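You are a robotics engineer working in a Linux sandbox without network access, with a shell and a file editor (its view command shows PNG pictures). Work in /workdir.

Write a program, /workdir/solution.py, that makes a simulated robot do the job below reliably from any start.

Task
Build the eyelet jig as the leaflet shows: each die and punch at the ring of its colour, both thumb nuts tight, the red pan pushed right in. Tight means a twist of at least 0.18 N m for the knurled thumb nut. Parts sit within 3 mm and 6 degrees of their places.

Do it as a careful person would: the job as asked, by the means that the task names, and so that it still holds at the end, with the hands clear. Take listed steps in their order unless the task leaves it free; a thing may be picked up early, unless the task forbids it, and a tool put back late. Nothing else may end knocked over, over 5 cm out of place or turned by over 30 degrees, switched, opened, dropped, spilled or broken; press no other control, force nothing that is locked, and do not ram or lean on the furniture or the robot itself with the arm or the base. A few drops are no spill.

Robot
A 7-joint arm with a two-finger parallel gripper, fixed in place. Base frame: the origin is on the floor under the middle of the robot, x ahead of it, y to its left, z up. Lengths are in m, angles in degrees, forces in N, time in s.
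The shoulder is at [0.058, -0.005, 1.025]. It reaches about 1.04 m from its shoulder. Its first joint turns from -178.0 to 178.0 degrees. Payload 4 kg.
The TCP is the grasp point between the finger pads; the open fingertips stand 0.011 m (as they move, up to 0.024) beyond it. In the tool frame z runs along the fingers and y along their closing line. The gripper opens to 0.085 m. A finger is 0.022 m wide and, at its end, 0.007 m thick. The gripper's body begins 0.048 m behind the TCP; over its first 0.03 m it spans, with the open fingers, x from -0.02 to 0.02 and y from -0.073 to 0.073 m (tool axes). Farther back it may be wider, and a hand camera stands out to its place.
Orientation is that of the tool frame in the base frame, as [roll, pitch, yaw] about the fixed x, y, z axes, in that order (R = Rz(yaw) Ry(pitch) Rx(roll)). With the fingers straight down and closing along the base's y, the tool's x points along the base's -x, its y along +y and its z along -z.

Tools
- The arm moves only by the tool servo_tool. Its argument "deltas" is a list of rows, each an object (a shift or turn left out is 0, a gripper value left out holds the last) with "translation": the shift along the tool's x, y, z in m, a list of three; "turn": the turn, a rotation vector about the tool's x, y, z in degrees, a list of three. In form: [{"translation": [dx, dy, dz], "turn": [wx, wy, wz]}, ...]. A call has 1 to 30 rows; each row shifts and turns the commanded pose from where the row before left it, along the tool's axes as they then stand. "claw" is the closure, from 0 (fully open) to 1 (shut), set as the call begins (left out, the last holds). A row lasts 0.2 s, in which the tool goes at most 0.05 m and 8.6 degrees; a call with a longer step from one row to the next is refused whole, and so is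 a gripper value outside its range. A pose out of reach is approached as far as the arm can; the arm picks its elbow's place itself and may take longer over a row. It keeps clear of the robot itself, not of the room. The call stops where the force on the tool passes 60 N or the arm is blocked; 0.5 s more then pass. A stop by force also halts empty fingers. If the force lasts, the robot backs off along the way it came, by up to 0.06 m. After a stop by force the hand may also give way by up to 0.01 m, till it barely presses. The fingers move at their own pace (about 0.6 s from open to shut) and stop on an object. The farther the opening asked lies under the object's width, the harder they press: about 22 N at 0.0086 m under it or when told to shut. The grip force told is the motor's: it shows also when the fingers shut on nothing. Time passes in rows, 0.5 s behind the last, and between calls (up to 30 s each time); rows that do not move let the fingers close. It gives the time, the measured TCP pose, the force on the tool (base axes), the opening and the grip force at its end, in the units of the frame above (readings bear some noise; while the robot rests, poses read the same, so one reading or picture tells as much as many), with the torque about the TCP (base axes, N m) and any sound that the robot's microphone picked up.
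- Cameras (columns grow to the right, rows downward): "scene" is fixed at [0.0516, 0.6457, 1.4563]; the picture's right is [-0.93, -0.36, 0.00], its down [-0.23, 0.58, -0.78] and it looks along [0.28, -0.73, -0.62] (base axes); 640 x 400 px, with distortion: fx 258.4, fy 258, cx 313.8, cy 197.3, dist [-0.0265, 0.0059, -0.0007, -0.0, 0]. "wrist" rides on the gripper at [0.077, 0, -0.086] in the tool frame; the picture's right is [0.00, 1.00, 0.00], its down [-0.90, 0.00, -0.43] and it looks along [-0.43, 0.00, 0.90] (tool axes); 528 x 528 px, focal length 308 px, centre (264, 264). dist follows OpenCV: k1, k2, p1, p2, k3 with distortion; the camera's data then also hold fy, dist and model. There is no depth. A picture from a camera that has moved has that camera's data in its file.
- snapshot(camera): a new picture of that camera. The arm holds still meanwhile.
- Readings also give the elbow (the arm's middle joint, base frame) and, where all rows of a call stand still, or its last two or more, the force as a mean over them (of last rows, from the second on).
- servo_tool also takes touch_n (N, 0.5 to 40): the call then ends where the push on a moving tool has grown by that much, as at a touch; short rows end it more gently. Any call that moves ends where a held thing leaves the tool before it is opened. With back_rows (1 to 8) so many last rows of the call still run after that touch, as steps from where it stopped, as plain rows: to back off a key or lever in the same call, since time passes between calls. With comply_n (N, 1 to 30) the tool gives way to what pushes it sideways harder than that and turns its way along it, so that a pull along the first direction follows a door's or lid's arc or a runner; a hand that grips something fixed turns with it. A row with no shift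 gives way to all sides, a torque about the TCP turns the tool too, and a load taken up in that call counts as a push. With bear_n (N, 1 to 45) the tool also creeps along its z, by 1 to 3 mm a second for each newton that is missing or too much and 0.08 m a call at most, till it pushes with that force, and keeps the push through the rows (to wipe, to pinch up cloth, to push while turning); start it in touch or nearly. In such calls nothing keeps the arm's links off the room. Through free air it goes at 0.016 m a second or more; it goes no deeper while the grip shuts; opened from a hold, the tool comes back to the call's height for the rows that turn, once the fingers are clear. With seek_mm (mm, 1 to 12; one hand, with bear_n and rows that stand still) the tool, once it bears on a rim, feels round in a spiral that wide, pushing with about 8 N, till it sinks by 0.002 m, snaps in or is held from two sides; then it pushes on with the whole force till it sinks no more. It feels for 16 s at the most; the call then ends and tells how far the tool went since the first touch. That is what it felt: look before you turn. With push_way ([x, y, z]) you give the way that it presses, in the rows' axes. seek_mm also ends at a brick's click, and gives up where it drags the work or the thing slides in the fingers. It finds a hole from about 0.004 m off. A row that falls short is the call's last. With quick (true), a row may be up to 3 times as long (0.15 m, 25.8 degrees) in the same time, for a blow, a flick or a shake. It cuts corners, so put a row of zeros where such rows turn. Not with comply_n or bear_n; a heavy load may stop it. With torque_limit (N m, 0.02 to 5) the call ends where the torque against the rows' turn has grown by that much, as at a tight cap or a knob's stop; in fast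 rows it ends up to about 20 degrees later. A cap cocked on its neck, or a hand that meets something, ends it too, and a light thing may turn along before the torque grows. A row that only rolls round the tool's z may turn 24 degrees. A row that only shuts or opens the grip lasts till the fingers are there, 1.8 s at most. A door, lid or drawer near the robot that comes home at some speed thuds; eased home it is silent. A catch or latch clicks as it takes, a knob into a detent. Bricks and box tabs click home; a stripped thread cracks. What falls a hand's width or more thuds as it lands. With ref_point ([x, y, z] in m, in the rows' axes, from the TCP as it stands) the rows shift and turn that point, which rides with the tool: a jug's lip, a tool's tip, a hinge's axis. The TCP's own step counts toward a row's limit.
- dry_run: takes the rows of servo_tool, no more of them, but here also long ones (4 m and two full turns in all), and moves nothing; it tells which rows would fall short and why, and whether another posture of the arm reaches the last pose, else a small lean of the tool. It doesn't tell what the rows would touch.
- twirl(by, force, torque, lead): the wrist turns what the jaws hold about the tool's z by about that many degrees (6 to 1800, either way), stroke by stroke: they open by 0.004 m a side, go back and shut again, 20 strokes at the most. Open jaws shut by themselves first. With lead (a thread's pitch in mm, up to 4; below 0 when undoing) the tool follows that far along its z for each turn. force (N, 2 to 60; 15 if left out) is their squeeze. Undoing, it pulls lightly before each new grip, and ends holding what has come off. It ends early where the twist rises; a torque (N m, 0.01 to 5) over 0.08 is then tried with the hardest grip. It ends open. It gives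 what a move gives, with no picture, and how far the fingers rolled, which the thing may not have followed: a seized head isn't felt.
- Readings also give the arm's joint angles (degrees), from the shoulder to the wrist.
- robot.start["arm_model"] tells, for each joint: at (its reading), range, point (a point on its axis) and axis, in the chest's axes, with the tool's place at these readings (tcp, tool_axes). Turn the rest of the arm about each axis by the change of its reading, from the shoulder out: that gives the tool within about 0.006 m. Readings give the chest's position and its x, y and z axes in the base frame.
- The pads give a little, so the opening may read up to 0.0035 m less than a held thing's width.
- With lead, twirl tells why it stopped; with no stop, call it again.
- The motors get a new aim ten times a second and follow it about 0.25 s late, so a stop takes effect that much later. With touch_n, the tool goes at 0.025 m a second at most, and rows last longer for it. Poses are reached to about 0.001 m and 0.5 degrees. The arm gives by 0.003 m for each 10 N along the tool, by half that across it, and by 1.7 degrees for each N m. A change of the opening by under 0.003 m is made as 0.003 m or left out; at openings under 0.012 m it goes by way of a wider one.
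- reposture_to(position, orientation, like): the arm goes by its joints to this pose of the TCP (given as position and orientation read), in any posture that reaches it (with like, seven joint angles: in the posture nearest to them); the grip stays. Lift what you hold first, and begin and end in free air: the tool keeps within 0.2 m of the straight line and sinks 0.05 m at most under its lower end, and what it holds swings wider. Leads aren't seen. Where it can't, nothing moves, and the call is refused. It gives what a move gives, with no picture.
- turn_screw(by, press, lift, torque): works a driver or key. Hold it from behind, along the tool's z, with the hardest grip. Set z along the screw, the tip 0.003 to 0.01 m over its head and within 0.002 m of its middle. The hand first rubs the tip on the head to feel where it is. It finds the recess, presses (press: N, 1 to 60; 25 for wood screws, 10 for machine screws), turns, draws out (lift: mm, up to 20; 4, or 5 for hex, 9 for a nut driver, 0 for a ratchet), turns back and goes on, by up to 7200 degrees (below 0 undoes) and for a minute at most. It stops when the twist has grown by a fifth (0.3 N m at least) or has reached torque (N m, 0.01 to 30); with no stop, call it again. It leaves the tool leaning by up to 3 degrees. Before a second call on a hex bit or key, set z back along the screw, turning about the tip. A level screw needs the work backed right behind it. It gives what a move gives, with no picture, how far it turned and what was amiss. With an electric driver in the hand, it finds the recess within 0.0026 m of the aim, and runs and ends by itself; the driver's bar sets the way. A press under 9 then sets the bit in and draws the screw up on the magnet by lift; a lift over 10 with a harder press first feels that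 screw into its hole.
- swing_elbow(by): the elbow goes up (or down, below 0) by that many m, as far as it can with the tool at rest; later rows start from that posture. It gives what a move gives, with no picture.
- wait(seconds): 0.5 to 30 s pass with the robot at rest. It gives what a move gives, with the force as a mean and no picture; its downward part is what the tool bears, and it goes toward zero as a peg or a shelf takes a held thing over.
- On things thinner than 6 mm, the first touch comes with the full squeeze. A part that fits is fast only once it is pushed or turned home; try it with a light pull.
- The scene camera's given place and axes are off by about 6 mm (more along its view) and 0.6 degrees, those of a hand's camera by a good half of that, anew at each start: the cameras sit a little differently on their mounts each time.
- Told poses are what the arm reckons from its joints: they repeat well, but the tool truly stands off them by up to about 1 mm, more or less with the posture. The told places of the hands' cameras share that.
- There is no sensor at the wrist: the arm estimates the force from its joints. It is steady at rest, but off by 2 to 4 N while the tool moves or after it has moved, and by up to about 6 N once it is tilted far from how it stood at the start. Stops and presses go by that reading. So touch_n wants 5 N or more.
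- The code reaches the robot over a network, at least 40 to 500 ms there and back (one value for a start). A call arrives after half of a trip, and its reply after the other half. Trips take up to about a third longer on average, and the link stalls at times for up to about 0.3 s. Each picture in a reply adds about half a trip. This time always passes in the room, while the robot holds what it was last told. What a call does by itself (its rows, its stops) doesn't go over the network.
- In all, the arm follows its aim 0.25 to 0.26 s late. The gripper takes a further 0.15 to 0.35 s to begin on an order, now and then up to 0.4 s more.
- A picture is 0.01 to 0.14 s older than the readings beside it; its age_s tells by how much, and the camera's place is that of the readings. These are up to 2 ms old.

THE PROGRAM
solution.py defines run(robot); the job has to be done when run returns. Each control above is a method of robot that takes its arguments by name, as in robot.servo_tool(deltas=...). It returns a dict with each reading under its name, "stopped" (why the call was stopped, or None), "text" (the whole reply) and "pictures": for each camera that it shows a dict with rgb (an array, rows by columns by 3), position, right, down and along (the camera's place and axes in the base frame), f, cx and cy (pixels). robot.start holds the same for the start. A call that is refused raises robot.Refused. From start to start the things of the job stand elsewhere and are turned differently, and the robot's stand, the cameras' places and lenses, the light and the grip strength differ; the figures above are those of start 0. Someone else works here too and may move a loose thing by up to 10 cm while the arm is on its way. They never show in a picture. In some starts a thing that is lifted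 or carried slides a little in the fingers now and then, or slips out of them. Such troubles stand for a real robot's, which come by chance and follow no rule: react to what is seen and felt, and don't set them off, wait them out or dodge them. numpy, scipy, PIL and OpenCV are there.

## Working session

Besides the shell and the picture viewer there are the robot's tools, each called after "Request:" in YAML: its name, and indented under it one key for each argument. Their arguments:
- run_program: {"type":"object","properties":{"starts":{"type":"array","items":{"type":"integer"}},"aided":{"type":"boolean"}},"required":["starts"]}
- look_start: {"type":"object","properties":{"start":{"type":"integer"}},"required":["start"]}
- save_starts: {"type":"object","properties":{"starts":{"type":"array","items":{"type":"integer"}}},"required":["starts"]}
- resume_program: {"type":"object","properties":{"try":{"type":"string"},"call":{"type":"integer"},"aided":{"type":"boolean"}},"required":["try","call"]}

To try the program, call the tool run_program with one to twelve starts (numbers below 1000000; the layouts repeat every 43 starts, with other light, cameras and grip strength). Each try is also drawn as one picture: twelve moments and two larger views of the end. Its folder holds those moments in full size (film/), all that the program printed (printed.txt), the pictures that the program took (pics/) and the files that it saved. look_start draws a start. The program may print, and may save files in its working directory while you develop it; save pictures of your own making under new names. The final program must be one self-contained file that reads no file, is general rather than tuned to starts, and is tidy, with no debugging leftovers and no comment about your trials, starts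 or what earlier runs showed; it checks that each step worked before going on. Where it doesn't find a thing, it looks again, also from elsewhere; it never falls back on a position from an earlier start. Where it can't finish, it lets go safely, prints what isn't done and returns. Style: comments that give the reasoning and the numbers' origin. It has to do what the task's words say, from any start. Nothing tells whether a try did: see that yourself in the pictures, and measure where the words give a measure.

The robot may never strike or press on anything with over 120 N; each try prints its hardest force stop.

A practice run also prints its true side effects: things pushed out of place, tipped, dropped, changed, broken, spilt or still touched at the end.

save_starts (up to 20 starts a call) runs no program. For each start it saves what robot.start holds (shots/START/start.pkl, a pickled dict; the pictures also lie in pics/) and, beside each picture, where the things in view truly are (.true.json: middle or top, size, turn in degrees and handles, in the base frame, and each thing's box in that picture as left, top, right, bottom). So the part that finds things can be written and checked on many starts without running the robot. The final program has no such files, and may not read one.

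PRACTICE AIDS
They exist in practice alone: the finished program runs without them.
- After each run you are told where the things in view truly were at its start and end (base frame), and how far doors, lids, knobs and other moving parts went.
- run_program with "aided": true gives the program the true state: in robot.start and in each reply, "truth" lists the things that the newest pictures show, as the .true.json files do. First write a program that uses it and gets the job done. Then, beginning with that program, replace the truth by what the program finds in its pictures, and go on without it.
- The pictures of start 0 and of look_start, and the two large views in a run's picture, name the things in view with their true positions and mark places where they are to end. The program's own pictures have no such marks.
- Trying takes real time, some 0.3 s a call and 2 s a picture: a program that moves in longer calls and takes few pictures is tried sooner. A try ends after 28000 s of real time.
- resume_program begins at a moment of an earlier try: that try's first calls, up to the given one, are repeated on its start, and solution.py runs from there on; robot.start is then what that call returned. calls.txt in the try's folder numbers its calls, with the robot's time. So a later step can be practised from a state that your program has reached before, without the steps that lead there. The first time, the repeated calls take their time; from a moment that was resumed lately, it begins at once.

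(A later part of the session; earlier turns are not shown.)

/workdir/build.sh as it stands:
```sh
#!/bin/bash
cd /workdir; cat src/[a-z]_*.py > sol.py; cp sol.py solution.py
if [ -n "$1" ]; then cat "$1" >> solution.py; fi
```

Request:
run_program:
  starts: [188,189,190,191,192,193,194,195,196,197,198,199]
  aided: true

```text
start 188: the program ran to its end; ended at 1277 s after 454 calls; force stops 0; side effects: none; picture: runs/029_start188/film.png
truly, at the start (base frame, m): eyelet jig base middle [0.66, 0.15, 0.787], turned -90.0 degrees; slug pan middle [0.511, 0.262, 0.747], turned 126.0 degrees; brass die middle [0.562, 0.351, 0.75], turned 84.0 degrees; brass punch middle [0.793, 0.353, 0.773], turned -116.0 degrees; black die middle [0.581, 0.389, 0.75], turned 77.0 degrees; black punch middle [0.678, 0.281, 0.778], turned -91.0 degrees; guide bridge middle [0.558, 0.027, 0.748], turned -86.0 degrees; spacer tube middle [0.628, -0.022, 0.755], turned -124.0 degrees; spacer tube middle [0.545, 0.139, 0.755], turned -45.0 degrees; knurled thumb nut middle [0.674, 0.023, 0.747], turned 70.0 degrees; knurled thumb nut middle [0.506, -0.048, 0.747], turned 162.0 degrees; tension disc middle [0.549, -0.18, 0.761], turned 90.0 degrees; tension disc middle [0.601, -0.18, 0.761], turned 90.0 degrees; tension disc middle [0.549, -0.23, 0.758], turned 90.0 degrees; tension disc middle [0.653, -0.18, 0.761], turned 90.0 degrees; tension disc middle [0.601, -0.23, 0.758], turned 90.0 degrees
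truly, at the end (base frame, m): eyelet jig base middle [0.66, 0.15, 0.787], turned -90.0 degrees; slug pan middle [0.654, 0.151, 0.753], turned -90.0 degrees; brass die middle [0.672, 0.169, 0.775], turned 49.0 degrees; brass punch middle [0.672, 0.169, 0.819], turned -116.0 degrees; black die middle [0.671, 0.131, 0.775], turned 47.0 degrees; black punch middle [0.671, 0.131, 0.819], turned -106.0 degrees; guide bridge middle [0.672, 0.15, 0.814], turned -90.0 degrees; spacer tube middle [0.672, 0.085, 0.791], turned -111.0 degrees; spacer tube middle [0.672, 0.216, 0.791], turned -45.0 degrees; knurled thumb nut middle [0.672, 0.216, 0.829], turned 61.0 degrees; knurled thumb nut middle [0.672, 0.084, 0.829], turned 153.0 degrees; eyelet jig leaflet middle [0.84, 0.058, 0.88], turned -88.0 degrees; punch block middle [0.652, 0.306, 0.752], turned -91.0 degrees; tension disc middle [0.601, -0.18, 0.761], turned 90.0 degrees; tension disc middle [0.653, -0.18, 0.761], turned 90.0 degrees; tension disc middle [0.549, -0.18, 0.761], turned 90.0 degrees
The jig is built.
cpu 96 t 1276.1 looks 78 done 10

start 189: the program ran to its end; ended at 1419 s after 590 calls; force stops 0; side effects: none; picture: runs/029_start189/film.png
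truly, at the start (base frame, m): eyelet jig base middle [0.61, 0.05, 0.787], turned -90.0 degrees; slug pan middle [0.48, 0.136, 0.747], turned -154.0 degrees; brass die middle [0.516, 0.219, 0.75], turned -11.0 degrees; brass punch middle [0.692, 0.238, 0.773], turned 85.0 degrees; black die middle [0.618, 0.331, 0.75], turned 26.0 degrees; black punch middle [0.688, 0.159, 0.773], turned 168.0 degrees; guide bridge middle [0.48, -0.059, 0.748], turned -118.0 degrees; spacer tube middle [0.65, -0.066, 0.755], turned -50.0 degrees; spacer tube middle [0.667, -0.15, 0.755], turned -142.0 degrees; knurled thumb nut middle [0.596, -0.165, 0.747], turned -100.0 degrees; knurled thumb nut middle [0.54, -0.183, 0.747], turned -51.0 degrees; tension disc middle [0.499, -0.28, 0.761], turned 90.0 degrees; tension disc middle [0.551, -0.28, 0.761], turned 90.0 degrees; tension disc middle [0.499, -0.33, 0.758], turned 90.0 degrees; tension disc middle [0.603, -0.28, 0.761], turned 90.0 degrees; tension disc middle [0.551, -0.33, 0.758], turned 90.0 degrees
truly, at the end (base frame, m): eyelet jig base middle [0.61, 0.05, 0.787], turned -90.0 degrees; slug pan middle [0.604, 0.051, 0.753], turned -90.0 degrees; brass die middle [0.622, 0.069, 0.775], turned -26.0 degrees; brass punch middle [0.622, 0.069, 0.819], turned 70.0 degrees; black die middle [0.622, 0.032, 0.775], turned -36.0 degrees; black punch middle [0.622, 0.031, 0.819], turned 153.0 degrees; guide bridge middle [0.622, 0.05, 0.814], turned -90.0 degrees; spacer tube middle [0.622, -0.015, 0.791], turned -37.0 degrees; spacer tube middle [0.622, 0.116, 0.791], turned -119.0 degrees; knurled thumb nut middle [0.622, 0.116, 0.829], turned -96.0 degrees; knurled thumb nut middle [0.622, -0.016, 0.829], turned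 -65.0 degrees; eyelet jig leaflet middle [0.806, 0.05, 0.88], turned -90.0 degrees; punch block middle [0.615, 0.244, 0.752], turned -88.0 degrees; tension disc middle [0.551, -0.28, 0.761], turned 90.0 degrees; tension disc middle [0.499, -0.28, 0.761], turned 90.0 degrees; disc peg board middle [0.577, -0.305, 0.753], turned -90.0 degrees
Setback: stopped in row 9: the held thing left the tool
Setback: stopped in row 11: the held thing left the tool
Setback: stopped in row 10: the held thing left the tool
The jig is built.
cpu 142 t 1418.4 looks 113 done 10

start 190: the program ran to its end; ended at 1029 s after 374 calls; force stops 0; side effects: none; picture: runs/029_start190/film.png
truly, at the start (base frame, m): eyelet jig base middle [0.66, 0.15, 0.787], turned -90.0 degrees; slug pan middle [0.54, 0.248, 0.747], turned -89.0 degrees; brass die middle [0.639, 0.315, 0.763], turned -96.0 degrees; brass punch middle [0.739, 0.337, 0.773], turned 38.0 degrees; black die middle [0.572, 0.33, 0.75], turned 93.0 degrees; black punch middle [0.746, 0.298, 0.773], turned 172.0 degrees; guide bridge middle [0.525, 0.024, 0.748], turned 80.0 degrees; spacer tube middle [0.495, 0.17, 0.755], turned -18.0 degrees; spacer tube middle [0.749, 0.091, 0.755], turned 112.0 degrees; knurled thumb nut middle [0.676, -0.012, 0.747], turned -173.0 degrees; knurled thumb nut middle [0.665, -0.081, 0.747], turned 47.0 degrees; tension disc middle [0.549, -0.18, 0.761], turned 90.0 degrees; tension disc middle [0.601, -0.18, 0.761], turned 90.0 degrees; tension disc middle [0.549, -0.23, 0.758], turned 90.0 degrees; tension disc middle [0.653, -0.18, 0.761], turned 90.0 degrees; tension disc middle [0.601, -0.23, 0.758], turned 90.0 degrees
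truly, at the end (base frame, m): eyelet jig base middle [0.66, 0.15, 0.787], turned -90.0 degrees; slug pan middle [0.654, 0.151, 0.753], turned -90.0 degrees; brass die middle [0.672, 0.169, 0.775], turned -102.0 degrees; brass punch middle [0.672, 0.169, 0.819], turned 23.0 degrees; black die middle [0.672, 0.131, 0.775], turned 107.0 degrees; black punch middle [0.672, 0.132, 0.819], turned -173.0 degrees; guide bridge middle [0.672, 0.151, 0.814], turned 90.0 degrees; spacer tube middle [0.672, 0.084, 0.791], turned -33.0 degrees; spacer tube middle [0.672, 0.217, 0.791], turned 127.0 degrees; knurled thumb nut middle [0.672, 0.216, 0.829], turned 179.0 degrees; knurled thumb nut middle [0.672, 0.084, 0.829], turned 39.0 degrees; eyelet jig leaflet middle [0.856, 0.15, 0.88], turned -90.0 degrees; punch block middle [0.668, 0.337, 0.752], turned -95.0 degrees; tension disc middle [0.601, -0.18, 0.761], turned 90.0 degrees; tension disc middle [0.653, -0.18, 0.761], turned 90.0 degrees; tension disc middle [0.549, -0.18, 0.761], turned 90.0 degrees
Setback: stopped in row 16: the held thing left the tool
The jig is built.
cpu 92 t 1028.3 looks 69 done 10

start 191: the program ran to its end; ended at 956 s after 367 calls; force stops 0; side effects: none; picture: runs/029_start191/film.png
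truly, at the start (base frame, m): eyelet jig base middle [0.56, 0.2, 0.787], turned -90.0 degrees; slug pan middle [0.38, 0.18, 0.747], turned -125.0 degrees; brass die middle [0.532, 0.323, 0.75], turned 30.0 degrees; brass punch middle [0.582, 0.412, 0.778], turned -84.0 degrees; black die middle [0.478, 0.442, 0.75], turned -54.0 degrees; black punch middle [0.639, 0.361, 0.773], turned 51.0 degrees; guide bridge middle [0.419, 0.025, 0.748], turned 70.0 degrees; spacer tube middle [0.672, -0.061, 0.755], turned -29.0 degrees; spacer tube middle [0.478, 0.173, 0.755], turned -1.0 degrees; knurled thumb nut middle [0.505, 0.083, 0.747], turned -60.0 degrees; knurled thumb nut middle [0.636, 0.079, 0.747], turned -29.0 degrees; tension disc middle [0.449, -0.13, 0.761], turned 90.0 degrees; tension disc middle [0.501, -0.13, 0.761], turned 90.0 degrees; tension disc middle [0.553, -0.13, 0.761], turned 90.0 degrees; tension disc middle [0.449, -0.18, 0.758], turned 90.0 degrees; tension disc middle [0.501, -0.18, 0.758], turned 90.0 degrees
truly, at the end (base frame, m): eyelet jig base middle [0.56, 0.2, 0.787], turned -90.0 degrees; slug pan middle [0.554, 0.2, 0.753], turned -90.0 degrees; brass die middle [0.572, 0.219, 0.775], turned 30.0 degrees; brass punch middle [0.572, 0.219, 0.819], turned -99.0 degrees; black die middle [0.572, 0.181, 0.775], turned -84.0 degrees; black punch middle [0.572, 0.181, 0.819], turned 36.0 degrees; guide bridge middle [0.572, 0.2, 0.814], turned 90.0 degrees; spacer tube middle [0.572, 0.266, 0.791], turned 16.0 degrees; spacer tube middle [0.572, 0.134, 0.791], turned 0.0 degrees; knurled thumb nut middle [0.572, 0.134, 0.829], turned -82.0 degrees; knurled thumb nut middle [0.572, 0.266, 0.829], turned -36.0 degrees; eyelet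 jig leaflet middle [0.756, 0.2, 0.88], turned -90.0 degrees; punch block middle [0.559, 0.385, 0.752], turned -84.0 degrees; tension disc middle [0.501, -0.13, 0.761], turned 90.0 degrees; tension disc middle [0.553, -0.13, 0.761], turned 90.0 degrees; tension disc middle [0.449, -0.13, 0.761], turned 90.0 degrees
The jig is built.
cpu 84 t 955.4 looks 68 done 10

start 192: the program ran to its end; ended at 1106 s after 398 calls; force stops 0; side effects: none; picture: runs/029_start192/film.png
truly, at the start (base frame, m): eyelet jig base middle [0.71, 0.15, 0.787], turned -90.0 degrees; slug pan middle [0.582, 0.207, 0.747], turned 31.0 degrees; brass die middle [0.629, 0.298, 0.75], turned -65.0 degrees; brass punch middle [0.785, 0.307, 0.773], turned -110.0 degrees; black die middle [0.681, 0.359, 0.763], turned -88.0 degrees; black punch middle [0.734, 0.31, 0.778], turned -88.0 degrees; guide bridge middle [0.573, 0.034, 0.748], turned 75.0 degrees; spacer tube middle [0.741, -0.044, 0.755], turned -4.0 degrees; spacer tube middle [0.789, 0.056, 0.755], turned 155.0 degrees; knurled thumb nut middle [0.74, 0.003, 0.747], turned -132.0 degrees; knurled thumb nut middle [0.783, -0.093, 0.747], turned -116.0 degrees
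truly, at the end (base frame, m): eyelet jig base middle [0.677, 0.132, 0.787], turned -80.0 degrees; slug pan middle [0.672, 0.132, 0.753], turned -80.0 degrees; brass die middle [0.687, 0.153, 0.775], turned -85.0 degrees; brass punch middle [0.686, 0.152, 0.819], turned -144.0 degrees; black die middle [0.693, 0.116, 0.775], turned -108.0 degrees; black punch middle [0.693, 0.115, 0.819], turned -134.0 degrees; guide bridge middle [0.69, 0.134, 0.814], turned 100.0 degrees; spacer tube middle [0.701, 0.069, 0.791], turned 6.0 degrees; spacer tube middle [0.678, 0.199, 0.791], turned 164.0 degrees; knurled thumb nut middle [0.701, 0.069, 0.829], turned -147.0 degrees; knurled thumb nut middle [0.678, 0.199, 0.829], turned -116.0 degrees; eyelet jig leaflet middle [0.905, 0.183, 0.88], turned -90.0 degrees; punch block middle [0.707, 0.335, 0.752], turned -89.0 degrees; tension disc middle [0.599, -0.18, 0.761], turned 90.0 degrees; tension disc middle [0.651, -0.18, 0.761], turned 90.0 degrees; tension disc middle [0.703, -0.18, 0.761], turned 90.0 degrees
The jig is built.
cpu 96 t 1105.7 looks 73 done 10

start 193: the program ran to its end; ended at 999 s after 390 calls; force stops 0; side effects: none; picture: runs/029_start193/film.png
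truly, at the start (base frame, m): eyelet jig base middle [0.732, 0.081, 0.787], turned 93.0 degrees; slug pan middle [0.569, 0.154, 0.747], turned -102.0 degrees; brass die middle [0.61, 0.197, 0.75], turned 169.0 degrees; brass punch middle [0.844, 0.28, 0.773], turned -179.0 degrees; black die middle [0.625, 0.25, 0.75], turned -20.0 degrees; black punch middle [0.748, 0.2, 0.778], turned -90.0 degrees; guide bridge middle [0.583, -0.028, 0.748], turned 110.0 degrees; spacer tube middle [0.721, -0.08, 0.755], turned 22.0 degrees; spacer tube middle [0.697, -0.231, 0.755], turned 84.0 degrees; knurled thumb nut middle [0.704, -0.149, 0.747], turned 160.0 degrees; knurled thumb nut middle [0.644, -0.154, 0.747], turned -157.0 degrees; punch block middle [0.722, 0.225, 0.752], turned -90.0 degrees; red collar template middle [0.497, 0.429, 0.752], turned -65.0 degrees; large pocket template middle [0.577, 0.43, 0.752], turned 10.0 degrees
truly, at the end (base frame, m): eyelet jig base middle [0.665, 0.051, 0.787], turned 134.0 degrees; slug pan middle [0.669, 0.056, 0.753], turned 134.0 degrees; brass die middle [0.67, 0.03, 0.775], turned 68.0 degrees; brass punch middle [0.67, 0.029, 0.819], turned 164.0 degrees; black die middle [0.643, 0.056, 0.775], turned -21.0 degrees; black punch middle [0.644, 0.057, 0.819], turned -91.0 degrees; guide bridge middle [0.657, 0.043, 0.814], turned 134.0 degrees; spacer tube middle [0.611, 0.09, 0.791], turned 48.0 degrees; knurled thumb nut middle [0.702, -0.005, 0.829], turned 147.0 degrees; knurled thumb nut middle [0.611, 0.091, 0.829], turned -153.0 degrees; punch block middle [0.722, 0.225, 0.752], turned -90.0 degrees; eyelet jig leaflet middle [0.891, 0.032, 0.88], turned -90.0 degrees; tension disc middle [0.599, -0.28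, 0.761], turned 90.0 degrees; tension disc middle [0.755, -0.28, 0.761], turned 90.0 degrees; disc peg board middle [0.677, -0.305, 0.753], turned -90.0 degrees; tension disc middle [0.599, -0.33, 0.758], turned 90.0 degrees
The jig is built.
cpu 111 t 999.0 looks 74 done 10

start 194: the program ran to its end; ended at 939 s after 345 calls; force stops 0; side effects: none; picture: runs/029_start194/film.png
truly, at the start (base frame, m): eyelet jig base middle [0.628, 0.107, 0.787], turned -94.0 degrees; slug pan middle [0.481, 0.145, 0.747], turned -34.0 degrees; brass die middle [0.58, 0.235, 0.763], turned -93.0 degrees; brass punch middle [0.706, 0.34, 0.773], turned 117.0 degrees; black die middle [0.534, 0.342, 0.75], turned 48.0 degrees; black punch middle [0.682, 0.229, 0.773], turned 39.0 degrees; guide bridge middle [0.485, -0.083, 0.748], turned -99.0 degrees; spacer tube middle [0.758, -0.165, 0.755], turned -114.0 degrees; spacer tube middle [0.52, 0.039, 0.755], turned 130.0 degrees; knurled thumb nut middle [0.585, -0.048, 0.747], turned -12.0 degrees; knurled thumb nut middle [0.578, -0.135, 0.747], turned 104.0 degrees; tension disc middle [0.499, -0.23, 0.761], turned 90.0 degrees; tension disc middle [0.551, -0.23, 0.761], turned 90.0 degrees; tension disc middle [0.499, -0.28, 0.758], turned 90.0 degrees; tension disc middle [0.603, -0.23, 0.761], turned 90.0 degrees; tension disc middle [0.551, -0.28, 0.758], turned 90.0 degrees
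truly, at the end (base frame, m): eyelet jig base middle [0.628, 0.107, 0.787], turned -94.0 degrees; slug pan middle [0.623, 0.107, 0.753], turned -94.0 degrees; brass die middle [0.641, 0.125, 0.775], turned -111.0 degrees; brass punch middle [0.641, 0.125, 0.819], turned 83.0 degrees; black die middle [0.639, 0.087, 0.775], turned 14.0 degrees; black punch middle [0.639, 0.086, 0.819], turned 20.0 degrees; guide bridge middle [0.64, 0.106, 0.814], turned -94.0 degrees; spacer tube middle [0.645, 0.172, 0.791], turned -90.0 degrees; spacer tube middle [0.636, 0.04, 0.791], turned 139.0 degrees; knurled thumb nut middle [0.636, 0.04, 0.829], turned -27.0 degrees; knurled thumb nut middle [0.644, 0.172, 0.829], turned 108.0 degrees; eyelet jig leaflet middle [0.799, 0.081, 0.88], turned -92.0 degrees; punch block middle [0.607, 0.259, 0.752], turned -93.0 degrees; tension disc middle [0.551, -0.23, 0.761], turned 90.0 degrees; tension disc middle [0.603, -0.23, 0.761], turned 90.0 degrees; tension disc middle [0.499, -0.23, 0.761], turned 90.0 degrees
The jig is built.
cpu 97 t 938.9 looks 63 done 10

start 195: the program ran to its end; ended at 1169 s after 517 calls; force stops 0; side effects: none; picture: runs/029_start195/film.png
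truly, at the start (base frame, m): eyelet jig base middle [0.71, 0.2, 0.787], turned -90.0 degrees; slug pan middle [0.578, 0.234, 0.747], turned -116.0 degrees; brass die middle [0.656, 0.357, 0.75], turned 125.0 degrees; brass punch middle [0.738, 0.427, 0.773], turned 40.0 degrees; black die middle [0.649, 0.415, 0.75], turned 114.0 degrees; black punch middle [0.76, 0.328, 0.778], turned -89.0 degrees; guide bridge middle [0.644, 0.002, 0.748], turned -178.0 degrees; spacer tube middle [0.574, 0.125, 0.755], turned 44.0 degrees; spacer tube middle [0.633, 0.134, 0.755], turned 157.0 degrees; knurled thumb nut middle [0.604, 0.079, 0.747], turned -11.0 degrees; knurled thumb nut middle [0.713, -0.076, 0.747], turned 99.0 degrees; tension disc middle [0.599, -0.13, 0.761], turned 90.0 degrees; tension disc middle [0.599, -0.18, 0.758], turned 90.0 degrees; tension disc middle [0.651, -0.13, 0.761], turned 90.0 degrees; tension disc middle [0.651, -0.18, 0.758], turned 90.0 degrees; disc peg board middle [0.677, -0.155, 0.753], turned -90.0 degrees
truly, at the end (base frame, m): eyelet jig base middle [0.649, 0.183, 0.787], turned -90.0 degrees; slug pan middle [0.643, 0.183, 0.753], turned -90.0 degrees; brass die middle [0.661, 0.201, 0.775], turned 95.0 degrees; brass punch middle [0.662, 0.202, 0.819], turned 40.0 degrees; black die middle [0.661, 0.163, 0.775], turned 88.0 degrees; black punch middle [0.661, 0.163, 0.819], turned -27.0 degrees; guide bridge middle [0.661, 0.183, 0.814], turned -91.0 degrees; spacer tube middle [0.661, 0.248, 0.791], turned 60.0 degrees; spacer tube middle [0.66, 0.117, 0.791], turned 162.0 degrees; knurled thumb nut middle [0.661, 0.117, 0.829], turned -33.0 degrees; knurled thumb nut middle [0.661, 0.249, 0.829], turned 100.0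 degrees; eyelet jig leaflet middle [0.884, 0.218, 0.88], turned -90.0 degrees; punch block middle [0.733, 0.353, 0.752], turned -89.0 degrees; tension disc middle [0.599, -0.13, 0.761], turned 90.0 degrees; tension disc middle [0.651, -0.13, 0.761], turned 90.0 degrees; disc peg board middle [0.677, -0.155, 0.753], turned -90.0 degrees
Setback: the fingers missed the black die
Setback: the black punch does not go in
The jig is built.
cpu 121 t 1168.8 looks 97 done 10

start 196: the program ran to its end; ended at 1011 s after 378 calls; force stops 0; side effects: none; picture: runs/029_start196/film.png
truly, at the start (base frame, m): eyelet jig base middle [0.641, 0.131, 0.787], turned 86.0 degrees; slug pan middle [0.466, 0.208, 0.747], turned -13.0 degrees; brass die middle [0.527, 0.251, 0.75], turned -80.0 degrees; brass punch middle [0.687, 0.325, 0.773], turned 141.0 degrees; black die middle [0.521, 0.339, 0.75], turned -150.0 degrees; black punch middle [0.595, 0.255, 0.773], turned 149.0 degrees; guide bridge middle [0.481, -0.036, 0.748], turned -88.0 degrees; spacer tube middle [0.532, -0.043, 0.755], turned 94.0 degrees; spacer tube middle [0.466, 0.117, 0.755], turned 124.0 degrees; knurled thumb nut middle [0.661, -0.029, 0.747], turned -79.0 degrees; knurled thumb nut middle [0.605, -0.123, 0.747], turned -50.0 degrees; punch block middle [0.632, 0.336, 0.752], turned -94.0 degrees; eyelet jig leaflet middle [0.805, 0.164, 0.88], turned -88.0 degrees; small pocket template middle [0.557, 0.53, 0.752], turned -165.0 degrees; large pocket template middle [0.477, 0.53, 0.752], turned 10.0 degrees; tension disc middle [0.499, -0.18, 0.761], turned 90.0 degrees
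truly, at the end (base frame, m): eyelet jig base middle [0.606, 0.123, 0.787], turned 42.0 degrees; slug pan middle [0.61, 0.119, 0.753], turned 41.0 degrees; brass die middle [0.584, 0.12, 0.775], turned -52.0 degrees; brass punch middle [0.584, 0.12, 0.819], turned 123.0 degrees; black die middle [0.612, 0.145, 0.775], turned -168.0 degrees; black punch middle [0.612, 0.145, 0.819], turned 131.0 degrees; guide bridge middle [0.598, 0.132, 0.814], turned -139.0 degrees; spacer tube middle [0.549, 0.089, 0.791], turned 116.0 degrees; spacer tube middle [0.648, 0.177, 0.791], turned 136.0 degrees; knurled thumb nut middle [0.549, 0.089, 0.829], turned -92.0 degrees; knurled thumb nut middle [0.647, 0.177, 0.829], turned -49.0 degrees; eyelet jig leaflet middle [0.805, 0.164, 0.88], turned -88.0 degrees; punch block middle [0.632, 0.336, 0.752], turned -94.0 degrees; tension disc middle [0.551, -0.18, 0.761], turned 90.0 degrees; tension disc middle [0.499, -0.18, 0.761], turned 90.0 degrees; tension disc middle [0.603, -0.18, 0.761], turned 90.0 degrees
The jig is built.
cpu 91 t 1010.7 looks 69 done 10

start 197: the program ran to its end; ended at 1066 s after 399 calls; force stops 0; side effects: none; picture: runs/029_start197/film.png
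truly, at the start (base frame, m): eyelet jig base middle [0.71, 0.05, 0.787], turned -90.0 degrees; slug pan middle [0.594, 0.107, 0.747], turned -83.0 degrees; brass die middle [0.652, 0.233, 0.75], turned -118.0 degrees; brass punch middle [0.864, 0.271, 0.773], turned 164.0 degrees; black die middle [0.702, 0.284, 0.75], turned -18.0 degrees; black punch middle [0.748, 0.2, 0.778], turned -90.0 degrees; guide bridge middle [0.615, -0.038, 0.748], turned -79.0 degrees; spacer tube middle [0.535, -0.157, 0.755], turned -124.0 degrees; spacer tube middle [0.723, -0.139, 0.755], turned -126.0 degrees; knurled thumb nut middle [0.646, -0.168, 0.747], turned -58.0 degrees; knurled thumb nut middle [0.775, -0.212, 0.747], turned 126.0 degrees; punch block middle [0.722, 0.225, 0.752], turned -90.0 degrees
truly, at the end (base frame, m): eyelet jig base middle [0.71, 0.05, 0.787], turned -90.0 degrees; slug pan middle [0.704, 0.051, 0.753], turned -90.0 degrees; brass die middle [0.722, 0.07, 0.775], turned -178.0 degrees; brass punch middle [0.723, 0.069, 0.819], turned 120.0 degrees; black die middle [0.722, 0.031, 0.775], turned -33.0 degrees; black punch middle [0.723, 0.031, 0.819], turned -120.0 degrees; guide bridge middle [0.722, 0.05, 0.814], turned -90.0 degrees; spacer tube middle [0.722, -0.015, 0.791], turned -111.0 degrees; spacer tube middle [0.723, 0.116, 0.791], turned -111.0 degrees; knurled thumb nut middle [0.722, -0.016, 0.829], turned -63.0 degrees; knurled thumb nut middle [0.722, 0.116, 0.829], turned 152.0 degrees; eyelet jig leaflet middle [0.909, -0.002, 0.88], turned -89.0 degrees; punch block middle [0.722, 0.225, 0.752], turned -90.0 degrees; tension disc middle [0.651, -0.28, 0.761], turned 90.0 degrees; tension disc middle [0.703, -0.28,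 0.761], turned 90.0 degrees; tension disc middle [0.599, -0.28, 0.761], turned 90.0 degrees
Setback: the fingers missed the spacer
The jig is built.
cpu 96 t 1065.4 looks 73 done 10

start 198: the program ran to its end; ended at 1255 s after 506 calls; force stops 0; side effects: none; picture: runs/029_start198/film.png
truly, at the start (base frame, m): eyelet jig base middle [0.76, 0.0, 0.787], turned -90.0 degrees; slug pan middle [0.599, 0.075, 0.747], turned -30.0 degrees; brass die middle [0.693, 0.139, 0.75], turned 67.0 degrees; brass punch middle [0.891, 0.179, 0.773], turned 21.0 degrees; black die middle [0.692, 0.222, 0.763], turned -94.0 degrees; black punch middle [0.949, 0.15, 0.773], turned -155.0 degrees; guide bridge middle [0.643, -0.094, 0.748], turned -70.0 degrees; spacer tube middle [0.765, -0.131, 0.755], turned -13.0 degrees; spacer tube middle [0.658, -0.273, 0.755], turned -136.0 degrees; knurled thumb nut middle [0.613, -0.213, 0.747], turned 0.0 degrees; knurled thumb nut middle [0.685, -0.218, 0.747], turned -99.0 degrees; red collar template middle [0.546, 0.379, 0.752], turned -65.0 degrees; large pocket template middle [0.627, 0.38, 0.752], turned 10.0 degrees; punch block middle [0.717, 0.196, 0.752], turned -94.0 degrees
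truly, at the end (base frame, m): eyelet jig base middle [0.701, 0.0, 0.787], turned -90.0 degrees; slug pan middle [0.696, 0.0, 0.753], turned -90.0 degrees; brass die middle [0.714, 0.019, 0.775], turned 51.0 degrees; brass punch middle [0.713, 0.02, 0.819], turned -51.0 degrees; black die middle [0.713, -0.019, 0.775], turned -109.0 degrees; black punch middle [0.713, -0.019, 0.819], turned 160.0 degrees; guide bridge middle [0.713, 0.0, 0.814], turned -90.0 degrees; spacer tube middle [0.714, 0.067, 0.791], turned 0.0 degrees; spacer tube middle [0.713, -0.066, 0.791], turned -120.0 degrees; knurled thumb nut middle [0.713, -0.066, 0.829], turned -13.0 degrees; knurled thumb nut middle [0.714, 0.066, 0.829], turned -96.0 degrees; punch block middle [0.717, 0.195, 0.752], turned -94.0 degrees; eyelet jig leaflet middle [0.948, -0.099, 0.88], turned -90.0 degrees; tension disc middle [0.649, -0.33, 0.761], turned 90.0 degrees; tension disc middle [0.753, -0.33, 0.761], turned 90.0 degrees; tension disc middle [0.805, -0.33, 0.761], turned 90.0 degrees
Setback: the brass punch does not go in
The jig is built.
cpu 154 t 1254.5 looks 92 done 10

start 199: the program ran to its end; ended at 949 s after 371 calls; force stops 0; side effects: none; picture: runs/029_start199/film.png
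truly, at the start (base frame, m): eyelet jig base middle [0.56, 0.15, 0.787], turned -90.0 degrees; slug pan middle [0.415, 0.238, 0.747], turned -108.0 degrees; brass die middle [0.486, 0.312, 0.75], turned -1.0 degrees; brass punch middle [0.655, 0.356, 0.773], turned 93.0 degrees; black die middle [0.469, 0.361, 0.75], turned 140.0 degrees; black punch middle [0.594, 0.279, 0.778], turned -84.0 degrees; guide bridge middle [0.453, -0.086, 0.748], turned 32.0 degrees; spacer tube middle [0.455, 0.072, 0.755], turned -46.0 degrees; spacer tube middle [0.461, 0.02, 0.755], turned -114.0 degrees; knurled thumb nut middle [0.44, 0.15, 0.747], turned 15.0 degrees; knurled thumb nut middle [0.531, 0.006, 0.747], turned -172.0 degrees; red collar template middle [0.346, 0.529, 0.752], turned -65.0 degrees; large pocket template middle [0.427, 0.53, 0.752], turned 10.0 degrees; small pocket template middle [0.507, 0.53, 0.752], turned -165.0 degrees; punch block middle [0.566, 0.301, 0.752], turned -84.0 degrees; cuff template middle [0.587, 0.53, 0.752], turned -82.0 degrees
truly, at the end (base frame, m): eyelet jig base middle [0.56, 0.15, 0.787], turned -90.0 degrees; slug pan middle [0.554, 0.149, 0.753], turned -90.0 degrees; brass die middle [0.572, 0.17, 0.775], turned -46.0 degrees; brass punch middle [0.572, 0.169, 0.819], turned 78.0 degrees; black die middle [0.572, 0.131, 0.775], turned 110.0 degrees; black punch middle [0.572, 0.131, 0.819], turned -99.0 degrees; guide bridge middle [0.572, 0.15, 0.814], turned 90.0 degrees; spacer tube middle [0.572, 0.217, 0.791], turned -32.0 degrees; spacer tube middle [0.572, 0.084, 0.791], turned -99.0 degrees; knurled thumb nut middle [0.572, 0.216, 0.829], turned -6.0 degrees; knurled thumb nut middle [0.572, 0.084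, 0.829], turned -178.0 degrees; eyelet jig leaflet middle [0.724, 0.083, 0.88], turned -91.0 degrees; punch block middle [0.565, 0.301, 0.752], turned -84.0 degrees; tension disc middle [0.501, -0.18, 0.761], turned 90.0 degrees; tension disc middle [0.553, -0.18, 0.761], turned 90.0 degrees; tension disc middle [0.449, -0.18, 0.761], turned 90.0 degrees
Setback: something is under the nut
The jig is built.
cpu 92 t 948.6 looks 71 done 10
```

```bash
cd /workdir && cat ll.sh dl.sh; for s in 195 198 199 197; do echo "== $s"; grep -n "PRINT" runs/029_start$s/log.txt; done
```

```text
#!/bin/bash
# ll.sh start t0 t1 [width]: log between robot times
D=$(ls -d runs/*_start$1 | tail -1)
awk -v a=$2 -v b=$3 '$1>=a && $1<=b' $D/log.txt | grep -v "line_up\|let_go\|  take <\|   pick <\|  look [0-9]*$\|STEP\|look_round\|take_stock\|inspect\| drive \|measure.*None\|approached as far" | sed 's/  */ /g; s/ turn\[-*0. -*0. -*0.\]//; s/stopped in row [0-9]*: the force on.*/TOUCH/; s/\[ /[/g; s/ \]/]/g' | cut -c1-${4:-150}
#!/bin/bash
# dl.sh start kind [t0 t1]: compact story of one kind of part
D=$(ls -d runs/*_start$1 | tail -1)
awk -v a=${3:-0} -v b=${4:-99999} '$1>=a && $1<=b' $D/log.txt | python3 -c "
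import sys,re
k='$2'; last=''; n=0
for l in sys.stdin:
    l=re.sub(r' +',' ',l.strip()).replace('[ ','[').replace(' ]',']'); t,_,r=l.partition(' ')
    if r.startswith('look ') : n=r[5:]; continue
    if 'missing' in r: r='stock '+' '.join(x for x in re.findall(r'<[^>]*>',r) if k in x)+' '+re.sub(r\"[()',]\",'',r[r.index('missing'):])
    elif not (k in r or 'PRINT' in r or 'slide' in r or r.startswith('-> w') or 'rel[' in r) or r.startswith(('line_up','take ','pick ','inspect','drive','clear_round')) or ('measure' in r and 'None' in r): continue
    r=re.sub(r' turn\[-?0\. -?0\. -?0\.\]','',r); r=re.sub(r'Goal<[^>]*>','',r); r=re.sub(r'(\d)\.\d\b',r'\1',r) if r.startswith(('stock','fit_in','put_','DROP')) else r
    if r!=last: print(t,'v%s'%n,r[:170])
    last=r
"
== 195
92: 249.4  PRINT Setback: the fingers missed the black die
341:1053.7  PRINT Setback: the black punch does not go in
392:1168.8  PRINT The jig is built.
== 198
330:1140.1  PRINT Setback: the brass punch does not go in
381:1254.5  PRINT The jig is built.
== 199
29: 126.1  PRINT Setback: something is under the nut
290: 948.6  PRINT The jig is built.
== 197
121: 320.7  PRINT Setback: the fingers missed the spacer
298:1065.4  PRINT The jig is built.
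```

```bash
cd /workdir && ./ll.sh 195 235 252 170; echo ...; ./ll.sh 195 985 1140 170; echo; ./ll.sh 198 1060 1230 170; echo; ./ll.sh 199 100 150 200; echo; ./ll.sh 197 305 322
```

```text
 239.1 fit black die 0.84 d[-0.5 -0.1 -0.]
 249.4 PRINT Setback: the fingers missed the black die
 249.4 recover
...
 985.5 fit black punch 0.76 d[-0.4 0.3 -0.1]
 993.9 -> w19.5 f20.2 held[-9.9 -0. 73.1]
 993.9 fit black punch 0.56 d[-0.6 -0.6 -0.1]
1001.4 fit_held black punch 0.74 d[4.3 0.1 13.4] turn[0. 6.6 0.]
1001.4 fit base 0.67 d[0.7 -0. 0.1] turn[-0. -0. 0.1]
1005.1 fit_held black punch 0.57 d[0.6 -0.3 -0.1]
1005.1 fit base 0.69 d[-0.2 -0. -0.] turn[0. 0. -0.1]
1012.1 ! [661.6 164.7 908.] F [-0.9, 0.1, 1.6] ['TOUCH
1012.1 -> False rel[-0.2 -0.5 36.]
1016.8 fit_held black punch 0.56 d[-0.3 0.3 -0.1]
1016.8 fit base 0.69 d[0.1 -0.1 0.] turn[-0. 0. 0.1]
1023.9 ! [661.2 165.1 908.1] F [-1.4, 1.2, 0.8] ['TOUCH
1023.9 -> False rel[-0.1 -0.4 36.1]
1028.6 fit_held black punch 0.55 d[0.3 -0.5 -0.2]
1028.6 fit base 0.70 d[-0.1 0. -0.] turn[0. 0. -0.1]
1038.4 ! [662.3 164.7 908.] F [0.3, 0.7, 2.1] ['TOUCH
1038.4 -> False rel[-1.2 0.2 36.2]
1043.1 fit_held black punch 0.59 d[0.2 0.3 -0.3]
1043.1 fit base 0.69 d[0. 0. 0.]
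1051.6 ! [660.6 163.1 908.3] F [0.7, -0.6, 1.5] ['TOUCH
1051.6 -> False rel[1.2 -0.9 36.9]
1053.7 PRINT Setback: the black punch does not go in
1053.7 recover
1054.5 set_down
1065.8 ! [662.6 36. 826.5] F [-1.9, 0.9, 2.0] ['TOUCH
1087.8 -> <base [660.6 183.6 739.6] y-90 t0> <block [732.4 354.1 739.6] y91 t0> <black punch [664.7 59.1 745.3] y-1 t86> <pan [655.4 183.6 744.6] y-90 t0> <brass die [660
1106.2 -> <base [661. 182.9 739.6] y-90 t0> <block [732.4 354.1 739.6] y91 t0> <black punch [664.7 59.1 745.3] y-1 t86> <pan [655.8 182.9 744.6] y-90 t0> <brass die [661.
1106.2 fit_in <black punch [664.7 59.1 745.3] y-1 t86> G(h89 t40 held[37.1 0. 59.1]) Goal<black punch [661. 163.9 785.6] y180 t0> [black punch 19]
1120.7 fit black punch 0.80 d[-0.2 -0.5 -0.2]
1128.6 -> w19.5 f20.7 held[37.5 0. 59.]
1128.6 fit black punch 0.76 d[-0.1 0.1 -0.1]
1138.4 fit_held black punch 0.79 d[-0.9 0.6 -0.1]
1138.4 fit base 0.72 d[-0. -0. 0.] turn[-0.1 0. -0.1]

1063.6 fit base 0.54 d[0.3 -0.1 0.4] turn[0. -0. -0.]
1063.6 measure [black punch 19] 0 a0.70 p0.95
1063.6 fit_in <brass punch [890.7 179.2 739.5] y-0 t0> G(h-15 t30 held[-28.7 0. 68.7]) Goal<brass punch [713.3 19.2 785.5] y30 t0> [brass punch -19]
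1070.3 fit brass punch 0.77 d[-0.2 0.7 -0.1]
1081.2 -> w20.0 f34.1 held[-28.5 0. 69.]
1081.2 fit brass punch 0.68 d[-0.2 0.3 -0.1]
1088.4 fit_held brass punch 0.71 d[0.7 -0.1 0.2]
1088.4 fit base 0.60 d[-0. 0.4 -0.] turn[0. 0. -0.1]
1097.0 ! [708.1 27.6 883.2] F [-1.7, 1.4, -0.4] ['TOUCH
1097.0 -> False rel[0.4 -0.1 23.9]
1102.0 fit_held brass punch 0.68 d[0.3 0.2 0.1]
1102.0 fit base 0.60 d[0. -0. 0.] turn[0. -0. -0.]
1109.7 ! [709.3 29.6 895.8] F [-2.1, 1.9, 3.4] ['TOUCH
1109.7 -> False rel[-1.2 1.3 36.5]
1114.7 fit_held brass punch 0.72 d[0.1 0. 0.4]
1114.7 fit base 0.59 d[0. 0. 0.]
1123.2 ! [709.1 27.5 895.9] F [1.0, 0.6, 2.6] ['TOUCH
1123.2 -> False rel[0.9 1. 36.3]
1128.3 fit_held brass punch 0.67 d[-0.2 -0.1 -0.1]
1128.3 fit base 0.60 d[-0.2 -0. -0.1] turn[0. -0. -0.]
1137.8 ! [708.3 29.9 896.] F [0.5, -0.3, 3.2] ['TOUCH
1137.8 -> False rel[-1.6 0.3 36.4]
1140.1 PRINT Setback: the brass punch does not go in
1140.1 recover
1141.0 set_down
1149.4 ! [619.1 121.7 814.3] F [-1.9, 2.2, 0.2] ['TOUCH
1175.7 -> <base [713.4 0.1 739.5] y-90 t0> <block [717.4 196.2 739.5] y86 t0> <brass punch [619. 132.5 744.9] y1 t85> <pan [708.2 0.1 744.5] y-90 t0> <brass die [713.5 19
1196.6 -> <base [713. 0.3 739.5] y-90 t0> <block [717.4 196.2 739.5] y86 t0> <brass punch [619. 132.5 744.9] y1 t85> <pan [707.8 0.4 744.5] y-90 t0> <brass die [713.1 19.
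1196.6 fit_in <brass punch [619. 132.5 744.9] y1 t85> G(h-89 t-38 held[-37.8 0. 58.4]) Goal<brass punch [713.1 19.3 785.5] y-0 t0> [brass punch -19]
1206.1 fit brass punch 0.67 d[-0.4 -0.5 0.3] turn[0.5 0. 0.6]
1212.9 -> w20.0 f34.6 held[-38.2 0. 58.9]
1212.9 fit brass punch 0.67 d[-1. 0.3 0.8]
1220.5 fit_held brass punch 0.57 d[0.2 0. -0.6]
1220.5 fit base 0.59 d[0.1 0.4 0.1] turn[0.4 0. -0.3]

 104.1 fit nut 0.69 d[-0.1 0.5 0.]
 113.6 -> w24.8 f22.7 held[0.2 0. 26.1]
 113.6 fit nut 0.69 d[-0. 0.2 -0.]
 115.0 put_down Goal<nut [572.9 -97.4 739.9] y-30 t0>
 120.9 fit_held nut 0.52 d[0. -0.2 -0.3]
 125.3 ! [573.7 -97.2 777.8] F [-1.7, -0.2, 4.3] ['stopped in row 4: the held thing left the tool; the commanded pose is now the measured one']
 126.1 PRINT Setback: something is under the nut
 126.1 recover
 147.8 -> <base [572.2 150.7 739.9] y-90 t0> <bridge [453.6 -85.4 739.9] y32 t0> <pan [427.5 235.1 739.9] y-107 t0> <block [566.1 302.3 739.9] y6 t0> <spacer [461.3 20.7 739.9] y-0 t0> <spacer [455.7 
 147.8 fit_in <pan [427.5 235.1 739.9] y-107 t0> G(h-17 t0 held[49. -0. 26.]) Goal<pan [567. 150.7 746.1] y-90 t0> [red pan 0]

 310.6 fit spacer 0.82 d[0.6 0.3 0.]
 320.7 PRINT Setback: the fingers missed the spacer
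 320.7 recover
```

```bash
cd /workdir && sed -n 76,145p src/d_find.py; ./build.sh && python3 /tmp/unused.py && grep -n -i -E "truth|pickle|open\(|debug|trial[s ]|start[s ][0-9]|TODO|time\.|os\.|sys\." solution.py; wc -l solution.py; md5sum solution.py; cp solution.py bak/solution_final1.py; cp -r src bak/src_i
```

```text
    def candidates(self, kind, colour, tilt, yaws, count, rise=0.0):
        """The likeliest (score, pose) of a resting part: its paint in its plan and not round it."""
        model = at_rest(kind, colour, tilt)
        model = model.at(model.p + UP * rise)
        share = self.share(PAINT[colour], model.world(model.shape.widest)[2])
        scores = [cv2.filter2D(share, -1, stencil(kind, tilt, yaw, self.cell),
                               borderType=cv2.BORDER_REPLICATE) for yaw in yaws]
        best, which = np.max(scores, axis=0), np.argmax(scores, axis=0)
        found = []
        for _ in range(count):
            cell = np.unravel_index(best.argmax(), best.shape)
            if best[cell] < 0.2:
                break
            turn = rot(2, yaws[which[cell]])
            found.append((best[cell], model.at(self.cells[cell] + turn @ model.p, turn @ model.R)))
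            best[np.linalg.norm(self.cells - self.cells[cell], axis=2) < 12 * MM] = 0
        return found


def showing(thing, views, count=8):
    """The nearest views that have the thing in the picture."""
    views = [view for view in views if view.shows(thing.middle)]
    return sorted(views, key=lambda view: norm(view.eye - thing.middle))[:count]


def fit(thing, views, others=(), reach=4 * MM, turns=(0,), freedom=freedom_of()):
    """Searches round a pose for the thing's edges. Returns how well they agree, and the pose."""
    others = [other for other in others if other is not thing]
    shifts = lattice(spread(reach, MM), spread(reach, MM), [0])
    trials = [moved(thing, np.r_[0, 0, 0, 0, 0, math.radians(turn)]) for turn in turns]
    scores = np.array([agreement(trial, views, others, shifts) for trial in trials])
    turn, shift = np.unravel_index(scores.argmax(), scores.shape)
    thing = refine(trials[turn].at(trials[turn].p + shifts[shift]), views, others, freedom)
    return agreement(thing, views, others)[0], thing


def fit_held(part, view, others, width):
    """The same for a part between the pads, where it can slide and turn about their line.

    One picture hardly shows a shift along the line of sight, so a part that is not where it was
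    gripped is sought where its weight would take it. A slide has to explain the picture
    clearly better than staying put does, and a turn clearly better than either.
    """
    y, z = view.tool_R.T[1:]
    down, across = np.cross(y, np.cross(y, UP)), np.cross(y, UP)
    slides = lattice(np.arange(-2, 21), spread(3, 1)) * MM
    shifts, pivot = slides @ np.array([down, across]), view.tool_p + z * (fingertip(width) - 6 * MM)
    shifting = np.vstack([np.c_[down * 0.6, across * 0.6, y * 0.5] * MM, np.zeros((3, 3))])

    def search(pitches, freedom):
        turns = [turned(y * math.radians(pitch)) for pitch in pitches]
        trials = [part.at(pivot + turn @ (part.p - pivot), turn @ part.R) for turn in turns]
        scores = np.array([agreement(trial, [view], others, shifts, 50) for trial in trials])
        turn, shift = np.unravel_index((scores - 15 * np.abs(slides[:, 1])).argmax(), scores.shape)
        return refine(trials[turn].at(trials[turn].p + shifts[shift]), [view], others, freedom)

    poses = [refine(part, [view], others, shifting), search([0], shifting),
             search(spread(40, 4), np.c_[shifting, np.r_[0, 0, 0, y * math.radians(2)]])]
    steady, slid, swung = (agreement(pose, [view], others, doubt=50)[0] for pose in poses)
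    found = poses[2 if swung > max(steady, slid) + 0.065 else int(slid > steady + 0.05)]
    return agreement(found, [view], others)[0], found


def paint_share(thing, views, others, paint):
    """The share of the thing's visible points that carry these flags."""
    inner = np.vstack([0.7 * piece + 0.3 * piece.mean(0) for piece in thing.shape.pieces])
    inner, flags = thing.world(inner), [np.zeros(0, np.uint16)]
    for view in views:
        shown = view.unhidden(inner, thing, others)
        flags.append(sample(view.flags, view.project(inner)[None])[0, shown])
undefined []
495:        trial = moved(thing, freedom @ x[:count])
629:    trials = [moved(thing, np.r_[0, 0, 0, 0, 0, math.radians(turn)]) for turn in turns]
630:    scores = np.array([agreement(trial, views, others, shifts) for trial in trials])
632:    thing = refine(trials[turn].at(trials[turn].p + shifts[shift]), views, others, freedom)
651:        trials = [part.at(pivot + turn @ (part.p - pivot), turn @ part.R) for turn in turns]
652:        scores = np.array([agreement(trial, [view], others, shifts, 50) for trial in trials])
654:        return refine(trials[turn].at(trials[turn].p + shifts[shift]), [view], others, freedom)
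788:        trials = [seed.at(centre - seed.R @ turn @ head, seed.R @ turn) for turn in leans(kind)]
789:        trials = [trial for trial in trials if fits_among(trial, near, bench_z, 1, 6 * MM)]
790:        tried += [centre] * bool(trials)
791:        scores = [agreement(trial, views, near, shifts) for trial in trials]
792:        for trial, score in sorted(zip(trials, scores), key=lambda pair: -pair[1].max())[:5]:
1715:        todo = [seat for seat in self.seats if not seat.done]
1716:        return [seat for seat in todo if seat.kind == todo[0].kind]
2005:        """Grips a loose part. It is looked at before and after, as it may be moved at any time."""
2442:                todo = job.stage()
2444:                if todo != job.stage():
2458 solution.py
f00836c6e37fc1f0175478545a2792e6  solution.py
```

```bash
cd /workdir && sed -i 's/\btrials\b/guesses/g; s/\btrial\b/guess/g' src/c_view.py src/d_find.py && ./build.sh && awk 'length>100{print FILENAME":"FNR": "length": "$0}' src/*.py; python3 /tmp/unused.py; grep -n "guess" solution.py
```

```text
undefined []
495:        guess = moved(thing, freedom @ x[:count])
496:        return np.concatenate([((view.project(guess.world(points)) - pixels) * normals).sum(1)
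629:    guesses = [moved(thing, np.r_[0, 0, 0, 0, 0, math.radians(turn)]) for turn in turns]
630:    scores = np.array([agreement(guess, views, others, shifts) for guess in guesses])
632:    thing = refine(guesses[turn].at(guesses[turn].p + shifts[shift]), views, others, freedom)
651:        guesses = [part.at(pivot + turn @ (part.p - pivot), turn @ part.R) for turn in turns]
652:        scores = np.array([agreement(guess, [view], others, shifts, 50) for guess in guesses])
654:        return refine(guesses[turn].at(guesses[turn].p + shifts[shift]), [view], others, freedom)
788:        guesses = [seed.at(centre - seed.R @ turn @ head, seed.R @ turn) for turn in leans(kind)]
789:        guesses = [guess for guess in guesses if fits_among(guess, near, bench_z, 1, 6 * MM)]
790:        tried += [centre] * bool(guesses)
791:        scores = [agreement(guess, views, near, shifts) for guess in guesses]
792:        for guess, score in sorted(zip(guesses, scores), key=lambda pair: -pair[1].max())[:5]:
793:            part = refine(guess.at(guess.p + shifts[score.argmax()]), views, near,
```

```bash
cd /workdir && python3 -c "import solution" && md5sum solution.py && cp solution.py bak/solution_final1.py && rm -rf bak/src_i && cp -r src bak/src_i && tail -32 solution.py
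```

```text
a5fd58556103b60ee1519e72068378a5  solution.py
            arm.line(arm.aim_p + UP * 0.08)


def run(robot):
    job = Job(Arm(robot))
    trouble, setbacks, impasses = False, 0, 0
    # Ten seats take some twenty rounds with all the clearing and turning that may be needed.
    for _ in range(120):
        try:
            if job.ground is None:
                job.survey(job.calibrate())
                job.spot = job.base.p
            elif trouble:
                job.recover()
            elif job.stage():
                todo = job.stage()
                job.step()
                if todo != job.stage():
                    setbacks = impasses = 0
            elif job.confirm():
                print("The jig is built.")
                return
            trouble = False
        except Setback as why:
            print(f"Setback: {why}")
            trouble, setbacks, impasses = True, setbacks + 1, impasses + isinstance(why, Impasse)
            job.arm.mishaps.append((job.arm.p, job.arm.R))
            if setbacks > 15 or impasses > 3:
                break
        job.daring = min(impasses, 2) * 2 * MM
    job.withdraw()
    print("Not done:", ", ".join(str(seat) for seat in job.seats if not seat.done))
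```

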